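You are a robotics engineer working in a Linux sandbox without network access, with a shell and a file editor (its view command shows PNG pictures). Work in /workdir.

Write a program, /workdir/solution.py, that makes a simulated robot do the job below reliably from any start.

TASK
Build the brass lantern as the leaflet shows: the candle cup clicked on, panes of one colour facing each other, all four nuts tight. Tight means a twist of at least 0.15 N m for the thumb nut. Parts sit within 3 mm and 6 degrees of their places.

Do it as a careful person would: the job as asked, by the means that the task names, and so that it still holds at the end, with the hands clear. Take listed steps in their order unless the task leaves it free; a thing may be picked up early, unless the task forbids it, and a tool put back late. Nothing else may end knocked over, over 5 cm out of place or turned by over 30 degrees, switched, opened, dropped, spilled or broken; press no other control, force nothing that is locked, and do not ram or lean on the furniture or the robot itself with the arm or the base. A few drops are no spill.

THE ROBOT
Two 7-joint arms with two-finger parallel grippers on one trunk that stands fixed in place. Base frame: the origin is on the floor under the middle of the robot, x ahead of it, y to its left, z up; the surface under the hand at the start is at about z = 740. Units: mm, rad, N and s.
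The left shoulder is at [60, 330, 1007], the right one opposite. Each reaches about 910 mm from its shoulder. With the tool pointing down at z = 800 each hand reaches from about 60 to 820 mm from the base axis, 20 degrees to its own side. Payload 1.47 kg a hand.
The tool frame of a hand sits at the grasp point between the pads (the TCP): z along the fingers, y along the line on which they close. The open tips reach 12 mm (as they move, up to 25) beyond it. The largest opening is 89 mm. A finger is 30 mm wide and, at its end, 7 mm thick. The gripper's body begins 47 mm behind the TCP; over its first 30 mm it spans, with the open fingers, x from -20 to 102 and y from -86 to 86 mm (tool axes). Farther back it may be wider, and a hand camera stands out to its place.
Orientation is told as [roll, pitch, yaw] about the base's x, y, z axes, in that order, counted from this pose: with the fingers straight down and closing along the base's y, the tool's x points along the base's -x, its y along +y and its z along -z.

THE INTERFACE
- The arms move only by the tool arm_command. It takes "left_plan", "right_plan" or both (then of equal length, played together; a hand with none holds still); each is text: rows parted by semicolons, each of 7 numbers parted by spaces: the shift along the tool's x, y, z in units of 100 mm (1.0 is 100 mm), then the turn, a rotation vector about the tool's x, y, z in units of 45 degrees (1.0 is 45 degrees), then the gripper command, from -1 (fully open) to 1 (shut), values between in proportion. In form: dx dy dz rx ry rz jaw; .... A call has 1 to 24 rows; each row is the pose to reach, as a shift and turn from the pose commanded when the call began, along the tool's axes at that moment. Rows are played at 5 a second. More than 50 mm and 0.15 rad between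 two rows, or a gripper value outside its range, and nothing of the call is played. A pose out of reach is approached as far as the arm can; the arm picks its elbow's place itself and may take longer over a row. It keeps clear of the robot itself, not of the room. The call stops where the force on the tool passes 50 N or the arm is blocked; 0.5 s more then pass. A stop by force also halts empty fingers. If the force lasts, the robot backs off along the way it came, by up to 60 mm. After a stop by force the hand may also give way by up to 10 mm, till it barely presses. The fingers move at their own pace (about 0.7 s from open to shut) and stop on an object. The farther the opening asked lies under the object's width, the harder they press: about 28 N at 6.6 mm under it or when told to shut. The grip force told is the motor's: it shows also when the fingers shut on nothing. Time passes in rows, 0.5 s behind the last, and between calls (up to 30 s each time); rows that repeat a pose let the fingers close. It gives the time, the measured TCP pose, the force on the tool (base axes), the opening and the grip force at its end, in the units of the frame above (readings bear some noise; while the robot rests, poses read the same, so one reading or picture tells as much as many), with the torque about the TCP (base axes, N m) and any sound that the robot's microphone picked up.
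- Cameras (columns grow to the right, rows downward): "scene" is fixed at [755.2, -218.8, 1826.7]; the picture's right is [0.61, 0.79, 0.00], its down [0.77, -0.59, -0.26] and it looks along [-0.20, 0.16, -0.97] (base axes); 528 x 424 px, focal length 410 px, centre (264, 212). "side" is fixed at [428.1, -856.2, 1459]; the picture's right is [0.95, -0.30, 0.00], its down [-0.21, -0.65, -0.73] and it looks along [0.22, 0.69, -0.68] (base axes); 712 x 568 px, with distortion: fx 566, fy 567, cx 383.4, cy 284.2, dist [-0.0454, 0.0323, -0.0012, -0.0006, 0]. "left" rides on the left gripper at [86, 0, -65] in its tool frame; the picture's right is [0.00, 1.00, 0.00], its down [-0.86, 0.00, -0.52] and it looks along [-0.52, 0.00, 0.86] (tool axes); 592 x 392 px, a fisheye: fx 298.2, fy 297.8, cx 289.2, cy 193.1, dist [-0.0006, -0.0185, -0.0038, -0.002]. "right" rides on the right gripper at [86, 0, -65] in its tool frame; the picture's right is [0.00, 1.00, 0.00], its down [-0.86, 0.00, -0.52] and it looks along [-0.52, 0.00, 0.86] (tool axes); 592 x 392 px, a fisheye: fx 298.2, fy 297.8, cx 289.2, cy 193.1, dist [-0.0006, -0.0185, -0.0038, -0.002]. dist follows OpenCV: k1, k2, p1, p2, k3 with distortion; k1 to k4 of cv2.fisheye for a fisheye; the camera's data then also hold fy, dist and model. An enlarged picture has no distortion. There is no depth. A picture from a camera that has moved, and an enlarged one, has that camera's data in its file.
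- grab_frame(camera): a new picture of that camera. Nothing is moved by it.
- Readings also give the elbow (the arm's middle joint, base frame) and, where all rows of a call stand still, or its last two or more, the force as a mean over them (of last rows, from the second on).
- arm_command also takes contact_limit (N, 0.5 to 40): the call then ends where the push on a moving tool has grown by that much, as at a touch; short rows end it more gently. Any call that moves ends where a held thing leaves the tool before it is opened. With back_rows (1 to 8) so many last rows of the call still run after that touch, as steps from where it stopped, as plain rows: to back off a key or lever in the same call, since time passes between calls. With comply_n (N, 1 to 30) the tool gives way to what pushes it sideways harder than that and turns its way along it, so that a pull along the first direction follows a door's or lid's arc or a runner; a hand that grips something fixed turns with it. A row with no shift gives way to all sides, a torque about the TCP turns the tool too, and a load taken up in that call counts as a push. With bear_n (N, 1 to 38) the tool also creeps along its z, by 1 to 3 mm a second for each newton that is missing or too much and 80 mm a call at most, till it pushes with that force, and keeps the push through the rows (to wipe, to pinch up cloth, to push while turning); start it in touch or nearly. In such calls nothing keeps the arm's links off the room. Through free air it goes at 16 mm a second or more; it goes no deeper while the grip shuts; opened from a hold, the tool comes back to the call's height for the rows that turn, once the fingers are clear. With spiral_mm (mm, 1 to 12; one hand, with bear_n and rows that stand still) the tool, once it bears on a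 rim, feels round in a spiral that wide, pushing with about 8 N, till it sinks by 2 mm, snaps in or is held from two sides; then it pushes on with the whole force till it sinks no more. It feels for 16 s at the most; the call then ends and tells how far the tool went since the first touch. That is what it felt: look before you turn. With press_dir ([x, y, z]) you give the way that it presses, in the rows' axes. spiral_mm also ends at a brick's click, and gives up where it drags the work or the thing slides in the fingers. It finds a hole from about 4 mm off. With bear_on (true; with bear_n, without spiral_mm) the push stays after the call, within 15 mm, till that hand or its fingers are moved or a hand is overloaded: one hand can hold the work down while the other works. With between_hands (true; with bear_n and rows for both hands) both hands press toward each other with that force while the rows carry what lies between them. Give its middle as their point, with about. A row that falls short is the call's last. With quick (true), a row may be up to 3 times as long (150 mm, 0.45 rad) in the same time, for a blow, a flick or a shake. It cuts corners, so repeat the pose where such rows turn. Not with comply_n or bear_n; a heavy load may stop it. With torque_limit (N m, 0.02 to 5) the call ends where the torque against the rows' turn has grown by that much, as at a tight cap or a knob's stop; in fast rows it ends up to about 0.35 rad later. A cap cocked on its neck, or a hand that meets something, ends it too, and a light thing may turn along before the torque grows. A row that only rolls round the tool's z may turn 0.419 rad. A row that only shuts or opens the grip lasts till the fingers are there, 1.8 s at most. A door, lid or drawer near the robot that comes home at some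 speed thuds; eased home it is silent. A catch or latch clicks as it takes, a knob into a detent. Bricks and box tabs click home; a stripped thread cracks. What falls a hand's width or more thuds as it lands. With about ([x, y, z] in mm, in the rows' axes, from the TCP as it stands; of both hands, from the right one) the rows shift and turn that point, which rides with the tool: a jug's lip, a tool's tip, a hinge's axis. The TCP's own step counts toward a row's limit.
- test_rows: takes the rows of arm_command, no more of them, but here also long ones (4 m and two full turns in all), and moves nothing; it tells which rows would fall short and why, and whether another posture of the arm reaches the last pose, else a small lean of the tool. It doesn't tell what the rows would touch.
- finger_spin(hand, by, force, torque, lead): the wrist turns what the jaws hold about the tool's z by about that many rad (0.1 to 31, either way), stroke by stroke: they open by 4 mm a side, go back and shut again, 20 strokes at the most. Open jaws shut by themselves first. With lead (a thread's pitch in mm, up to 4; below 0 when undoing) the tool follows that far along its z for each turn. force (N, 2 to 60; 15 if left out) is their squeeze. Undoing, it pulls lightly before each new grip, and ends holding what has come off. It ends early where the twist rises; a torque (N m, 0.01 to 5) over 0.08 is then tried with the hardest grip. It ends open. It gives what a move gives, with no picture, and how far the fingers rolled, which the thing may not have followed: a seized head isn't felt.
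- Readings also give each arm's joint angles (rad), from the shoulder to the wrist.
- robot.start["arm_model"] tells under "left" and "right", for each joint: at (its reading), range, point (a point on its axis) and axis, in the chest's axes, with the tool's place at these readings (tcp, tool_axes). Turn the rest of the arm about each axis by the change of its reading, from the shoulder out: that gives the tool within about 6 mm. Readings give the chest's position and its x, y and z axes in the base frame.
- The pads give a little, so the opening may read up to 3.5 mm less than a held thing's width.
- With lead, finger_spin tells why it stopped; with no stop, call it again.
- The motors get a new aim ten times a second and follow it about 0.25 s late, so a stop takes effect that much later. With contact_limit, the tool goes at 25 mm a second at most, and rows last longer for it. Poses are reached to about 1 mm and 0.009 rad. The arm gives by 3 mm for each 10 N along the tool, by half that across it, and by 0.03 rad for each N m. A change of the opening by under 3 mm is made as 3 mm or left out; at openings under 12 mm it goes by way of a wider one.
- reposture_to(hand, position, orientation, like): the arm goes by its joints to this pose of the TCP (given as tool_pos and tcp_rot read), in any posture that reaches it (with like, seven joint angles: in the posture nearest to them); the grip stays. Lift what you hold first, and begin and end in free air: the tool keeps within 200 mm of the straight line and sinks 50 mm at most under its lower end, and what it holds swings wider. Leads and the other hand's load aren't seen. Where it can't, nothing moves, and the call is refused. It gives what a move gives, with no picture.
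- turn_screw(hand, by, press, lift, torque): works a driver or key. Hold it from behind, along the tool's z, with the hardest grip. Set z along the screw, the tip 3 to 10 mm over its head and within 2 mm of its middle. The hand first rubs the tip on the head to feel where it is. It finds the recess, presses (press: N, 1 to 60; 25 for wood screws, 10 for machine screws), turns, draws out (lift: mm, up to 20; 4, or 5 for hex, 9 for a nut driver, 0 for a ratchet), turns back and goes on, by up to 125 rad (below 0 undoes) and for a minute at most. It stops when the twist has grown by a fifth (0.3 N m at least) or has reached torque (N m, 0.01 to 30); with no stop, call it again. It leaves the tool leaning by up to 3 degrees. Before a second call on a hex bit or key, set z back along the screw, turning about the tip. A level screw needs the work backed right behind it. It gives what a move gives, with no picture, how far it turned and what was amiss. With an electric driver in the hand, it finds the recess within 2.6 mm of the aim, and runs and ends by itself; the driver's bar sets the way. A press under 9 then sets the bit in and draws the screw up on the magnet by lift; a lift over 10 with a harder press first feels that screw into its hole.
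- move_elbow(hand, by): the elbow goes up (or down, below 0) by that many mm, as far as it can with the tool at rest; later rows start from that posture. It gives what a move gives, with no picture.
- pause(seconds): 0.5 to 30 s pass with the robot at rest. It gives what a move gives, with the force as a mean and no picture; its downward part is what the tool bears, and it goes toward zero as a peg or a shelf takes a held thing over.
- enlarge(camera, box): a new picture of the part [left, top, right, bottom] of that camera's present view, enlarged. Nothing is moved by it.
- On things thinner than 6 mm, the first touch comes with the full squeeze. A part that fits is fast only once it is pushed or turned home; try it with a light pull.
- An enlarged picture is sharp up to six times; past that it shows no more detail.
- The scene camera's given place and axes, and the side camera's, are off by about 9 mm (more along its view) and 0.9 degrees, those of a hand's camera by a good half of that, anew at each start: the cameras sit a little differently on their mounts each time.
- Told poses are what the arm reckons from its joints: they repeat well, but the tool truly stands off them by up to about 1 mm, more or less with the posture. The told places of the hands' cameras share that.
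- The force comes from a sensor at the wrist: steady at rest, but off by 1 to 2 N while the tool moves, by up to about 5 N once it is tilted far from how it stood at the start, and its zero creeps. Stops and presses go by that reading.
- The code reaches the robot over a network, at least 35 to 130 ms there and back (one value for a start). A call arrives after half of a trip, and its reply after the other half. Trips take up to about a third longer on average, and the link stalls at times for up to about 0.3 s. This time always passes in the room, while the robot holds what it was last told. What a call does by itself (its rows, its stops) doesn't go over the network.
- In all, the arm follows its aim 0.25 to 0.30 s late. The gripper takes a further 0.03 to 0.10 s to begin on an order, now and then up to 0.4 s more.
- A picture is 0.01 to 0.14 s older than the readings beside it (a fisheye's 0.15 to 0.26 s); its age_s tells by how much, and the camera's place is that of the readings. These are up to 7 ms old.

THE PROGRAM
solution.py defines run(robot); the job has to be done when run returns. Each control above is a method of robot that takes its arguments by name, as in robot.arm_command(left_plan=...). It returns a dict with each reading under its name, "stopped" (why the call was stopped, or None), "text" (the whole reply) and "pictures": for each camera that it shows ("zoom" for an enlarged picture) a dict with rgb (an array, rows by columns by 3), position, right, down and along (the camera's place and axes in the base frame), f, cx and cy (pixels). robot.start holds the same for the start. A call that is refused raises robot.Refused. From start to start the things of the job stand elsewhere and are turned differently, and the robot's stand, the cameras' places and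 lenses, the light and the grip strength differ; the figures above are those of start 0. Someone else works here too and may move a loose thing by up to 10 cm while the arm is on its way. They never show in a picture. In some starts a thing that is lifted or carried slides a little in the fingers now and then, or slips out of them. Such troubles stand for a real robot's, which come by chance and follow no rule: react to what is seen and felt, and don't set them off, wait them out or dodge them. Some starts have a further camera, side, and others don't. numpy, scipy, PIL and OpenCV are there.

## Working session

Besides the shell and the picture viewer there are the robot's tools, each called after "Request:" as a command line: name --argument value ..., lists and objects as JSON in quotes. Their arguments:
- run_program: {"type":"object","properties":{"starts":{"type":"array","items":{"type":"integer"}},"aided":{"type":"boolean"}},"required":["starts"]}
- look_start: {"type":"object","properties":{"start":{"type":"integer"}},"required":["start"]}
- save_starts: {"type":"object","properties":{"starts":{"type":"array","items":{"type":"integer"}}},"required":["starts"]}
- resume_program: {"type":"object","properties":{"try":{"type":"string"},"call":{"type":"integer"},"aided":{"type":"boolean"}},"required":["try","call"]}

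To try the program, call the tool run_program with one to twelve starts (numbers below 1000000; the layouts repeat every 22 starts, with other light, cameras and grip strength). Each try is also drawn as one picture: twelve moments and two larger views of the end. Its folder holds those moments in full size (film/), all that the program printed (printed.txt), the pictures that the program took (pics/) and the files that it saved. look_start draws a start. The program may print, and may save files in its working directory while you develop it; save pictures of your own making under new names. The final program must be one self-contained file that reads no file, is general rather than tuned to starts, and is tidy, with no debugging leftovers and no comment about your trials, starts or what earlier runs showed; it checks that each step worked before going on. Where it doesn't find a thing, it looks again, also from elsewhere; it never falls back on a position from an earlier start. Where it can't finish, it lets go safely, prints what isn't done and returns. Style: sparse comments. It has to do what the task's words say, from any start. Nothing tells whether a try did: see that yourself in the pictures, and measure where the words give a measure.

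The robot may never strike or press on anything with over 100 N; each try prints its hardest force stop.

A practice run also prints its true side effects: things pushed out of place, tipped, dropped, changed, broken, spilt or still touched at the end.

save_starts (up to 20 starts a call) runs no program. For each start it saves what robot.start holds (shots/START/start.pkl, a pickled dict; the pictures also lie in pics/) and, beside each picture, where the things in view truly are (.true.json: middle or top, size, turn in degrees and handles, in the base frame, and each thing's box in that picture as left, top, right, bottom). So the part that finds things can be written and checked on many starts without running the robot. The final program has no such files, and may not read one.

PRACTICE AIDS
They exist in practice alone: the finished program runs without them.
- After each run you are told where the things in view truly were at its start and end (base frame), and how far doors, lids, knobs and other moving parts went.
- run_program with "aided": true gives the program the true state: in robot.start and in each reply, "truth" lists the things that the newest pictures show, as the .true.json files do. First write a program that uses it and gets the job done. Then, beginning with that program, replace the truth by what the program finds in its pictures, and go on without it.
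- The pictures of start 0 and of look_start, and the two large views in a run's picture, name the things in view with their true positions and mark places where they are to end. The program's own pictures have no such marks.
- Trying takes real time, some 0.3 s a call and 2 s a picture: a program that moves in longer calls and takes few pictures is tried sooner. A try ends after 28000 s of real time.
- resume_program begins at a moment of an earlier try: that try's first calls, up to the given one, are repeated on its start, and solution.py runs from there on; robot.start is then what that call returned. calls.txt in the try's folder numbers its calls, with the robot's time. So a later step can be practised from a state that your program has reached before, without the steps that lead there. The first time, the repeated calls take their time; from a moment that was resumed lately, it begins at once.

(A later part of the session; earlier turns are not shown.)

Request:
run_program --starts '[1]' --aided true

```text
start 1: the program ran to its end; ended at 62 s after 42 calls; force stops 3, the hardest at 59 N; side effects: none; picture: runs/005_start1/film.png
truly, at the start (base frame, mm): lantern foot middle [692.0, -4.0, 816.0], turned 44.0 degrees; short candle middle [605.0, -163.0, 779.0], turned 134.0 degrees; corner post middle [720.0, -243.0, 804.0], turned -90.0 degrees; pierced panel middle [544.0, 196.0, 767.0], turned -93.0 degrees; orange pane middle [547.0, 316.0, 785.0], turned -93.0 degrees; corner post middle [720.0, -177.0, 804.0], turned -90.0 degrees; pierced panel middle [609.0, 193.0, 767.0], turned -93.0 degrees; blue pane middle [616.0, 313.0, 785.0], turned -93.0 degrees; corner post middle [650.0, -177.0, 804.0], turned -90.0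 degrees; pierced panel middle [675.0, 190.0, 767.0], turned -93.0 degrees; orange pane middle [679.0, 310.0, 785.0], turned -93.0 degrees; corner post middle [650.0, -243.0, 804.0], turned -90.0 degrees; pierced panel middle [741.0, 187.0, 767.0], turned -93.0 degrees; blue pane middle [745.0, 307.0, 785.0], turned -93.0 degrees; domed roof middle [682.0, -357.0, 786.0], turned -113.0 degrees; candle cup middle [544.0, -155.0, 762.0], turned 163.0 degrees
truly, at the end (base frame, mm): lantern foot middle [591.0, -25.0, 816.0], turned 39.0 degrees; short candle middle [605.0, -163.0, 779.0], turned 134.0 degrees; corner post middle [720.0, -243.0, 804.0], turned -90.0 degrees; pierced panel middle [544.0, 196.0, 767.0], turned -93.0 degrees; orange pane middle [547.0, 316.0, 785.0], turned -93.0 degrees; corner post middle [720.0, -177.0, 804.0], turned -90.0 degrees; pierced panel middle [609.0, 193.0, 767.0], turned -93.0 degrees; blue pane middle [616.0, 313.0, 785.0], turned -93.0 degrees; corner post middle [650.0, -177.0, 804.0], turned -90.0 degrees; pierced panel middle [675.0, 190.0, 767.0], turned -93.0 degrees; orange pane middle [679.0, 310.0, 785.0], turned -93.0 degrees; corner post middle [650.0, -243.0, 804.0], turned -90.0 degrees; pierced panel middle [741.0, 187.0, 767.0], turned -93.0 degrees; blue pane middle [745.0, 307.0, 785.0], turned -93.0 degrees; domed roof middle [682.0, -357.0, 786.0], turned -113.0 degrees; candle cup middle [576.0, -58.0, 777.0], turned -111.0 degrees
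-0.0, -2.7] 0.12154662823401448 [0.212, 0.311, 0.448, 0.002, 0.004, 0.005]
  #32 50.5s r arm_c n2  -> [572.5, -54.0, 844.9] F[-4.5, -0.8, 3.6] T[-0.1, -0.27, -0.1] op26.9/27.6 q7 0.173 ['stops so far: 2, the hardest at 54 N', 'stopped in row 2 (right hand): the force on the tool passed its limit at 54 N (the readings are from after the stop); the commanded pose is now the measured one']
  #33 51.5s r arm_c n3 {'contact_limit': 4} -> [572.6, -53.8, 844.9] F[-0.2, 0.3, -0.1] T[-0.04, -0.01, -0.01] op26.9/28.0 q7 0.176 ['stops so far: 2, the hardest at 54 N', "stopped in row 1 (right hand): the force on the tool changed by as much as was asked; the commanded pose now lies on the row's line, as far along as the tool got"]
[3.0, 1.5, 43.6]
  #34 52.8s r arm_c n4  -> [572.6, -54.1, 844.8] F[-4.3, 1.8, 4.2] T[-0.22, -0.22, -0.17] op26.9/27.5 q7 0.175 ['stops so far: 2, the hardest at 54 N']
[3.0, 1.2, 43.5]
  #35 54.2s r arm_c n4  -> [572.7, -54.1, 844.7] F[-6.2, 1.5, 7.5] T[-0.39, -0.22, -0.12] op26.9/27.9 q7 0.178 ['stops so far: 2, the hardest at 54 N']
[3.1, 1.2, 43.4]
  #36 55.5s r arm_c n4  -> [572.9, -54.2, 844.6] F[-8.4, 1.1, 11.1] T[-0.42, -0.33, -0.23] op26.9/28.2 q7 0.182 ['stops so far: 2, the hardest at 54 N']
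[3.3, 1.1, 43.3]
  #37 56.9s r arm_c n4  -> [573.1, -54.0, 844.5] F[-8.4, 0.1, 12.8] T[-0.41, -0.36, -0.2] op26.9/27.9 q7 0.183 ['stops so far: 2, the hardest at 54 N']
[3.5, 1.3, 43.2]
  #38 58.3s r arm_c n4  -> [573.3, -54.1, 844.4] F[-10.0, -0.6, 17.5] T[-0.47, -0.25, -0.3] op26.9/28.4 q7 0.187 ['stops so far: 2, the hardest at 54 N']
[3.7, 1.2, 43.1]
  #39 59.3s r arm_c n3  -> [574.0, -53.5, 844.2] F[-4.4, 0.5, 2.5] T[-0.17, -0.13, -0.16] op26.9/28.0 q7 0.204 ['stops so far: 3, the hardest at 59 N', 'stopped in row 3 (right hand): the force on the tool passed its limit at 59 N (the readings are from after the stop); the commanded pose is now the measured one']
  #40 60.6s r arm_c n1  -> [573.0, -50.0, 843.8] F[-1.7, 4.9, -0.6] T[-0.12, -0.07, -0.02] op44.1/0.0 q7 0.209 ['stops so far: 3, the hardest at 59 N']
  #41 62.2s r arm_c n5  -> [572.6, -60.9, 980.2] F[-0.4, -0.2, -0.3] T[0.03, -0.06, -0.01] op44.7/0.1 q7 0.222 ['stops so far: 3, the hardest at 59 N']
[{'name': 'candle cup', 'centre': [576.0, -58.0, 777.0], 'size': [38.0, 38.0, 27.0], 'yaw': -111.0, 'tilt': 0, 'foot_top_z': [764.0, 791.0]}] [{'name': 'lantern foot', 'centre': [591.0, -25.0, 816.0], 'size': [140.0, 140.0, 152.0], 'yaw': 39.0, 'tilt': 0, 'foot_top_z': [740.0, 892.0]}]
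```

```bash
cd /workdir; head -34 runs/005_start1/printed.txt | cut -c1-230
```

```text
  #1 3.8s l arm_c n16 {'quick': True} -> [420.1, 380.1, 1020.0] F[0.7, 0.1, -0.3] T[-0.02, 0.08, 0.0] op88.8/0.1 q7 -0.038 
[621.30009146  -2.76592851 860.        ]
  #2 6.5s r arm_c n11 {'quick': True} -> [560.5, -100.4, 999.8] F[-0.3, 0.0, -0.3] T[-0.01, -0.05, 0.0] op34.9/0.0 q7 -0.555 
  #3 8.7s r arm_c n4  -> [620.9, -3.0, 930.9] F[-0.4, 0.2, -0.2] T[-0.03, -0.06, 0.0] op34.9/0.0 q7 -0.503 
  #4 9.7s r pause n1 {'seconds': 0.5} -> [620.9, -3.0, 930.8] F[0.0, -0.1, 0.0] T[0.02, 0.0, 0.01] op34.9/0.1 q7 -0.503 
[3.8, -3.1, 67.8] R[-0.1, -0.3, 0.1] [-0.4, -0.2, 70.8]
  #5 10.8s r pause n1 {'seconds': 0.5} -> [620.9, -3.0, 930.8] F[-0.1, 0.3, 0.3] T[-0.04, -0.02, 0.0] op34.9/0.2 q7 -0.503 
[3.8, -3.1, 67.8] R[-0.1, -0.3, 0.1] [-0.4, -0.2, 70.8]
  #6 11.8s r pause n1 {'seconds': 0.5} -> [620.9, -3.0, 930.8] F[0.1, 0.3, 0.1] T[-0.04, 0.01, 0.01] op34.9/0.0 q7 -0.503 
[3.8, -3.1, 67.8] R[-0.1, -0.3, 0.1] [-0.4, -0.2, 70.8]
  #7 13.4s r arm_c n1  -> [620.9, -2.8, 929.8] F[-0.3, 0.1, 0.2] T[-0.01, -0.04, 0.01] op34.9/0.1 q7 -0.504 
[-0.4, -0.0, 69.8] [0.003, 0.003, 0.002]
  #8 14.1s r arm_c n1  -> [622.2, -2.6, 929.6] F[-0.3, 0.1, 0.0] T[-0.01, -0.05, 0.0] op34.9/0.2 q7 -0.501 
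[0.9, 0.2, 69.6] [-0.006, -0.001, -0.0]
foot [692.5, -3.1, 739.1] R[0.2, -0.1, 43.8] 0.6666594827917129
  #10 15.3s r arm_c n2  -> [620.8, -2.9, 928.9] F[-0.1, -0.2, 0.1] T[0.03, -0.01, 0.01] op34.9/0.1 q7 -0.506 
  #11 18.8s r arm_c n3 {'contact_limit': 5} -> [622.3, -1.8, 859.5] F[-0.3, 0.1, 0.0] T[-0.02, -0.05, 0.01] op34.9/0.1 q7 -0.522 
  #12 20.0s r arm_c n1  -> [622.3, -1.9, 859.5] F[-0.3, -0.3, -0.1] T[-0.01, -0.07, 0.02] op6.1/27.7 q7 -0.522 
  #13 21.1s r pause n1 {'seconds': 0.5} -> [622.3, -1.9, 859.5] F[-0.2, -0.6, 0.0] T[0.0, -0.04, 0.02] op6.1/27.6 q7 -0.522 
  #14 22.2s r arm_c n3  -> [622.4, -2.0, 859.6] F[0.3, -0.2, 0.0] T[0.04, -0.02, 0.03] op6.1/28.0 q7 -0.529 
  #15 23.4s r arm_c n3  -> [622.3, -2.0, 859.6] F[3.9, 1.7, -2.1] T[0.02, -0.1, 0.03] op6.1/27.9 q7 -0.529 
  #16 24.6s r arm_c n3  -> [620.5, -2.6, 861.0] F[1.4, 0.1, -7.4] T[-0.01, -0.07, 0.02] op6.1/27.3 q7 -0.524 
  #17 25.7s r arm_c n3  -> [621.2, -1.3, 862.2] F[-2.5, -0.1, -4.7] T[0.03, 0.06, -0.01] op6.1/27.9 q7 -0.527 
  #18 28.1s r arm_c n9  -> [555.6, 5.9, 862.2] F[2.0, 0.7, -8.1] T[0.13, 0.05, 0.17] op6.7/27.9 q7 -0.155 
  #19 30.7s r arm_c n10  -> [522.8, -4.9, 861.5] F[1.2, 0.2, -7.1] T[0.04, -0.05, 0.05] op8.4/27.8 q7 0.222 
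  #20 31.6s r arm_c n2  -> [522.8, -4.9, 861.6] F[0.4, 0.1, -6.6] T[0.02, -0.05, 0.03] op8.4/28.1 q7 0.222 
  #21 32.6s r arm_c n1  -> [522.9, -5.3, 861.1] F[-0.2, 0.1, -0.2] T[-0.01, -0.02, 0.0] op34.9/0.2 q7 0.222 
  #22 34.2s r arm_c n5  -> [521.7, -5.2, 941.1] F[0.1, 0.0, 0.2] T[0.0, 0.02, 0.01] op34.9/0.0 q7 0.281 
foot [569.0, -55.9, 739.9] R[0.0, -0.0, -2.7] 0.06788313186056982
  #24 39.3s r arm_c n22  -> [544.7, -154.8, 845.3] F[0.0, 0.1, 0.0] T[-0.01, 0.01, 0.0] op44.7/0.0 q7 1.347 
cup [544.8, -154.2, 749.7] R[0.1, -0.2, 0.0] 0.6593362140214525
  #26 40.3s r arm_c n2  -> [545.3, -154.0, 816.5] F[-0.2, -0.1, 0.0] T[0.02, -0.04, 0.0] op44.7/0.1 q7 1.325 
  #27 42.3s r arm_c n2 {'contact_limit': 5} -> [543.8, -154.8, 787.2] F[-0.2, 0.1, -0.1] T[-0.01, -0.03, 0.01] op44.7/0.0 q7 1.295 
  #28 43.5s r arm_c n1  -> [543.9, -154.7, 787.4] F[-0.1, 0.3, 0.6] T[-0.01, -0.05, 0.0] op26.9/28.5 q7 1.295 
```

```bash
cd /workdir && ls -la . src dev runs && wc -l src/*.py dev/*.py
```

```text
.:
total 72
drwxr-xr-x  9 agent agent  4096 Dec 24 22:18 .
drwxr-xr-x 22 root  root   4096 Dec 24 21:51 ..
drwxr-xr-x  2 agent agent  4096 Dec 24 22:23 dev
drwxr-xr-x  2 agent agent  4096 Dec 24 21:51 pics
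drwxr-xr-x  6 agent agent  4096 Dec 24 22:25 runs
drwxr-xr-x 22 agent agent  4096 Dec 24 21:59 shots
-rw-r--r--  1 agent agent 31948 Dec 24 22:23 solution.py
drwxr-xr-x  2 agent agent  4096 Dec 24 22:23 src
drwxr-xr-x  3 agent agent  4096 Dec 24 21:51 start0
drwxr-xr-x  2 agent agent  4096 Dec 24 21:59 v

dev:
total 52
drwxr-xr-x 2 agent agent 4096 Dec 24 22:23 .
drwxr-xr-x 9 agent agent 4096 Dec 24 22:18 ..
-rw-r--r-- 1 agent agent 2005 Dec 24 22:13 ba.py
-rw-r--r-- 1 agent agent 2556 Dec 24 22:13 cam.py
-rw-r--r-- 1 agent agent 2229 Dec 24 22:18 d1.py
-rw-r--r-- 1 agent agent 3963 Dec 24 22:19 d2.py
-rw-r--r-- 1 agent agent 1545 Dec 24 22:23 dbg.py
-rw-r--r-- 1 agent agent 2354 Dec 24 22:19 dims.py
-rw-r--r-- 1 agent agent 3860 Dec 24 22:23 e1.py
-rw-r--r-- 1 agent agent  589 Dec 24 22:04 m.py
-rw-r--r-- 1 agent agent 2138 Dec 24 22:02 x0.py
-rw-r--r-- 1 agent agent 4108 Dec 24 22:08 x1.py

runs:
total 24
drwxr-xr-x 6 agent agent 4096 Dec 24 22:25 .
drwxr-xr-x 9 agent agent 4096 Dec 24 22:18 ..
drwxr-xr-x 4 agent agent 4096 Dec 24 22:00 002_start1
drwxr-xr-x 4 agent agent 4096 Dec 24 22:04 003_start1
drwxr-xr-x 4 agent agent 4096 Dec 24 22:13 004_start1
drwxr-xr-x 4 agent agent 4096 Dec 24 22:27 005_start1

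src:
total 44
drwxr-xr-x 2 agent agent 4096 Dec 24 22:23 .
drwxr-xr-x 9 agent agent 4096 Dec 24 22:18 ..
-rw-r--r-- 1 agent agent 1306 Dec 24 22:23 a_base.py
-rw-r--r-- 1 agent agent 3820 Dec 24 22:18 b_shape.py
-rw-r--r-- 1 agent agent 4900 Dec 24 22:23 c_parts.py
-rw-r--r-- 1 agent agent 9883 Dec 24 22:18 d_fit.py
-rw-r--r-- 1 agent agent 6634 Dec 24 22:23 e_hand.py
   62 src/a_base.py
   80 src/b_shape.py
  115 src/c_parts.py
  197 src/d_fit.py
  150 src/e_hand.py
   35 dev/ba.py
   44 dev/cam.py
   30 dev/d1.py
   59 dev/d2.py
   28 dev/dbg.py
   39 dev/dims.py
   60 dev/e1.py
   11 dev/m.py
   41 dev/x0.py
   73 dev/x1.py
 1024 total
```

```bash
cd /workdir && cat src/a_base.py src/b_shape.py src/c_parts.py
```

```text
"""Builds the brass lantern: cup, candle, posts, pierced panels, panes, roof, thumb nuts."""
from functools import lru_cache

import cv2
import numpy as np
from numpy.linalg import inv, norm
from scipy.optimize import least_squares
from scipy.spatial.transform import Rotation

TABLE = 740.0
BOARD = 749.0
X, Y, Z = np.eye(3)
DEG = np.pi / 180
RANDOM = np.random.default_rng(0)


# ---------------------------------------------------------------- geometry

def rot(vector):
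    return Rotation.from_rotvec(vector).as_matrix()


def rotvec(R):
    return Rotation.from_matrix(R[:3, :3]).as_rotvec()


def frame(p=(0, 0, 0), R=np.eye(3)):
    T = np.eye(4)
    T[:3, :3], T[:3, 3] = R, p
    return T


def shift(x=0.0, y=0.0, z=0.0):
    return frame((x, y, z))


def turn(axis, angle):
    return frame(R=rot(axis * angle))


def apply(T, points):
    return np.asarray(points, float) @ T[:3, :3].T + T[:3, 3]


def unit(v):
    return v / (norm(v, axis=-1, keepdims=True) + 1e-12)


def wrap(angle, period=2 * np.pi):
    return (angle + period / 2) % period - period / 2


def heading(v):
    return np.arctan2(v[1], v[0])


def between(a, b):
    """The shortest rotation vector that takes direction a to direction b."""
    axis = np.cross(a, b)
    return unit(axis) * np.arctan2(norm(axis), a @ b)


# ---------------------------------------------------------------- shapes

class Shape:
    """Convex solids for hiding and clearance, and points on edges for fitting to pictures."""

    def __init__(self, spacing=1.5):
        self.spacing = spacing
        self.solids, self.rows = [], []

    def line(self, a, b, left, right=None, smooth=False):
        a, b = np.asarray(a, float), np.asarray(b, float)
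        count = int(norm(b - a) / self.spacing + 0.37) + 1
        for t in (np.arange(count) + 0.5) / count:
            self.rows.append([*(a + (b - a) * t), *unit(b - a), *left, *(left if right is None else right), smooth])

    def loop(self, points, normal):
        for a, b in zip(points, np.roll(points, -1, 0)):
            self.line(a, b, normal)

    def stack(self, levels, edges=True):
        """A solid through a pile of polygons, each counter-clockwise seen from the next."""
        levels = np.asarray(levels, float)
        axis = unit(np.cross(levels[0, 1] - levels[0, 0], levels[0, 2] - levels[0, 1]))
        along = np.roll(levels, -1, 1) - levels
        faces = unit(np.cross(along[:-1], levels[1:] - levels[:-1]))
        count = levels.shape[1]
        for low, high, sides in zip(levels, levels[1:], faces):
            if (high[0] - low[0]) @ axis > 0.01:
                step = max(1, count // 16)
                normals = np.vstack([sides[::step], -axis, axis])
                corners = np.vstack([low[::step], high[::step]])
                self.solids.append((normals, (np.vstack([low, high]) @ normals.T).max(0), corners))
        if edges:
            caps = np.concatenate([np.tile(-axis, (1, count, 1)), faces, np.tile(axis, (1, count, 1))])
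            for i, level in enumerate(levels):
                for j in range(count):
                    under, over = caps[i, j], caps[i + 1, j]
                    self.line(level[j], level[j] + along[i, j], under, over, under @ over > 0.9)
                    if i < len(faces):
                        beside = faces[i, j - 1]
                        self.line(level[j], levels[i + 1, j], beside, over, beside @ over > 0.8)
        return self

    def lathe(self, profile, sides=32, at=(0, 0), edges=True):
        return self.stack([polygon(r, z, sides, at) for r, z in profile], edges)

    def box(self, low, high, edges=False):
        (a, b, c), (d, e, f) = np.minimum(low, high), np.maximum(low, high)
        return self.stack([[(a, b, z), (d, b, z), (d, e, z), (a, e, z)] for z in (c, f)], edges)

    def done(self):
        rows = np.array(self.rows, float).reshape(-1, 13)
        self.points, self.tangents, self.left, self.right = (rows[:, i:i + 3] for i in (0, 3, 6, 9))
        self.smooth = rows[:, 12] > 0
        self.corners = np.vstack([solid[2] for solid in self.solids])
        self.middle = (self.corners.min(0) + self.corners.max(0)) / 2
        self.radius = norm(self.corners - self.middle, axis=1).max()
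        return self

    def hides(self, eye, points):
        hidden = np.zeros(len(points), bool)
        for normals, offsets, _ in self.solids:
            gap = offsets - 0.15 - normals @ eye
            rate = (points - eye) @ normals.T
            with np.errstate(divide="ignore", invalid="ignore"):
                t = gap / rate
            enter = np.where(rate < 0, t, 0).max(1)
            hidden |= np.maximum(enter, 0) < np.minimum(np.where(rate > 0, t, 1).min(1), 1)
        return hidden

    def distance(self, points):
        return np.min([(points @ normals.T - offsets).max(1) for normals, offsets, _ in self.solids], 0)


def polygon(r, z, sides=32, at=(0, 0)):
    angles = (np.arange(sides) + 0.5) * 2 * np.pi / sides
    r = r / np.cos(np.pi / sides) if sides == 4 else r
    return np.c_[at[0] + r * np.cos(angles), at[1] + r * np.sin(angles), np.full(sides, z)]


RODS = np.array([(50, 50), (50, -50), (-50, 50), (-50, -50)], float)
FLOOR_Z, POST_TOP_Z, ROOF_TOP_Z, ROD_TOP_Z = 23.0, 133.0, 136.0, 152.0


def foot_shape():
    shape = Shape(2).lathe([(70, 0), (70, 9)], 4).lathe([(68.2, 10.5), (63.1, FLOOR_Z)], 4)
    for at in RODS:
        shape.lathe([(3, FLOOR_Z), (3, 131.6)], 4, at).lathe([(3, 131.6), (3, 150.4), (2, ROD_TOP_Z)], 16, at)
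    return shape.lathe([(4, FLOOR_Z), (4, 31), (2.8, 32.2)], 16).done()


def cup_shape():
    shape = Shape().lathe([(19, 0), (19, 10)]).lathe([(13.5, 10), (13.5, 27)])
    shape.loop(polygon(11.9, 27), Z)
    return shape.done()


def ring_shape():
    shape = Shape().lathe([(14.5, 0), (14.5, 14)])
    shape.loop(polygon(11.9, 14), Z)
    return shape.done()


def post_shape():
    shape = Shape().lathe([(9, 0), (9, 110)], 4, edges=False)
    for quarter in range(4):
        R = rot(Z * quarter * np.pi / 2)
        shape.line(R @ [9, 9, 0], R @ [9, 9, 110], R @ X, R @ Y)
        for side in (1, -1):
            shape.line(R @ [9, 2 * side, 5], R @ [9, 2 * side, 105], R @ X)
        for z, out in ((0, -Z), (110, Z)):
            shape.line(R @ [5.5, -3.75, z], R @ [5.5, 3.75, z], out)
            shape.line(R @ [4.45, -4.45, z], R @ [4.45, 4.45, z], out)
            for side in (1, -1):
                mouth = R @ [9, 3.75 * side, z]
                shape.line(mouth, R @ [9, 9 * side, z], R @ X, out)
                shape.line(mouth, R @ [9, 2 * side, z] - 5 * out, R @ X)
                shape.line(mouth, R @ [5.5, 3.75 * side, z], out)
    return shape.done()


def sheet_shape(height, pierced):
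    outline = [(-42.5, 0), (42.5, 0), (44, 5), (44, height - 5),
               (42.5, height), (-42.5, height), (-44, height - 5), (-44, 5)]
    shape = Shape(2).stack([[(x, y, z) for x, z in outline] for y in (1.5, -1.5)])
    for x in np.arange(-28, 29, 14) if pierced else ():
        for y in (1.5, -1.5):
            shape.loop(np.array([(x - 4.5, y, 18), (x, y, 8), (x + 4.5, y, 18), (x, y, 28)]), unit(y * Y))
    return shape.done()


def roof_shape():
    shape = Shape(2).lathe([(64, 0), (64, 3)], 4)
    for at in RODS:
        shape.loop(polygon(4, 3, 16, at), Z)
    shape.lathe([(34, 3), (33.5, 20), (30, 30), (23, 38), (11, 45)], 16, edges=False)
    return shape.lathe([(12, 45), (12, 67.3), (6, 72), (0.5, 74)]).done()


def holder_shape():
    return Shape(3).box((-49, -6.5, 0), (49, 6.5, 12), edges=True).done()


SHAPES = {
    "foot": foot_shape(), "cup": cup_shape(), "post": post_shape(), "roof": roof_shape(),
    "candle": Shape().lathe([(8.5, 0), (10.5, 2), (10.5, 58), (8.5, 60)]).done(),
    "panel": sheet_shape(36, True), "pane": sheet_shape(72, False),
    "nut": Shape().lathe([(7.2, 0), (7.2, 12)]).lathe([(12.2, 12), (12.2, 24), (0.5, 33)]).done(),
    "ring": ring_shape(), "holder": holder_shape(),
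}


def merged(items):
    """One shape out of several (shape, pose) pairs."""
    whole = Shape()
    whole.rows = np.vstack([np.c_[apply(T, s.points), np.hstack([v @ T[:3, :3].T for v in (s.tangents, s.left, s.right)]),
                                  s.smooth] for s, T in items])
    for shape, T in items:
        for normals, offsets, corners in shape.solids:
            turned = normals @ T[:3, :3].T
            whole.solids.append((turned, offsets + turned @ T[:3, 3], apply(T, corners)))
    return whole.done()


def tip_depth(opening):
    """How far the fingertips reach beyond the TCP."""
    return np.sqrt(55 ** 2 - (opening / 2 - 9) ** 2) - 29.9


@lru_cache(maxsize=None)
def gripper_shape(opening):
    shape, tip, y = Shape(), tip_depth(opening), opening / 2
    for side in (1, -1):
        shape.stack([[(-x, side * y, z), (x, side * y, z), (x, side * (y + 7), z), (-x, side * (y + 7), z)][::side]
                     for x, z in ((15, tip - 38), (15, tip - 3), (12, tip))], edges=False)
        shape.box((-9, side * y, tip - 38), (9, side * (y + 13), tip - 9))
        link = [(y + 1, tip - 37), (y + 16, tip - 38), (51 + 0.8 * y, tip - 60 - 0.4 * y),
                (51 + 0.8 * y, tip - 74 - 0.3 * y), (45, -92), (min(y + 1, 22), -47)]
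        shape.stack([[(x, side * v, z) for v, z in link[::-side]] for x in (16, -16)], edges=False)
    shape.stack([[(-x, -51, z), (x, -51, z), (x, 51, z), (-x, 51, z)] for x, z in ((38, -155), (24, -47))], edges=False)
    shape.lathe([(95, -300), (95, -215), (48, -190), (48, -155)], 8, edges=False)
    for half, outline in ((15, [(72, -78), (97, -64), (108, -88), (88, -102)]),
                          (6, [(32, -114), (78, -86), (84, -96), (32, -128)])):
        shape.stack([[(x, v, z) for x, z in outline] for v in (-half, half)], edges=False)
    return shape.done()


@lru_cache(maxsize=None)
def finger_shape(opening):
    """What of the gripper can hide things from its own camera."""
    shape = Shape()
    shape.solids = gripper_shape(opening).solids[:9]
    return shape.done()
```

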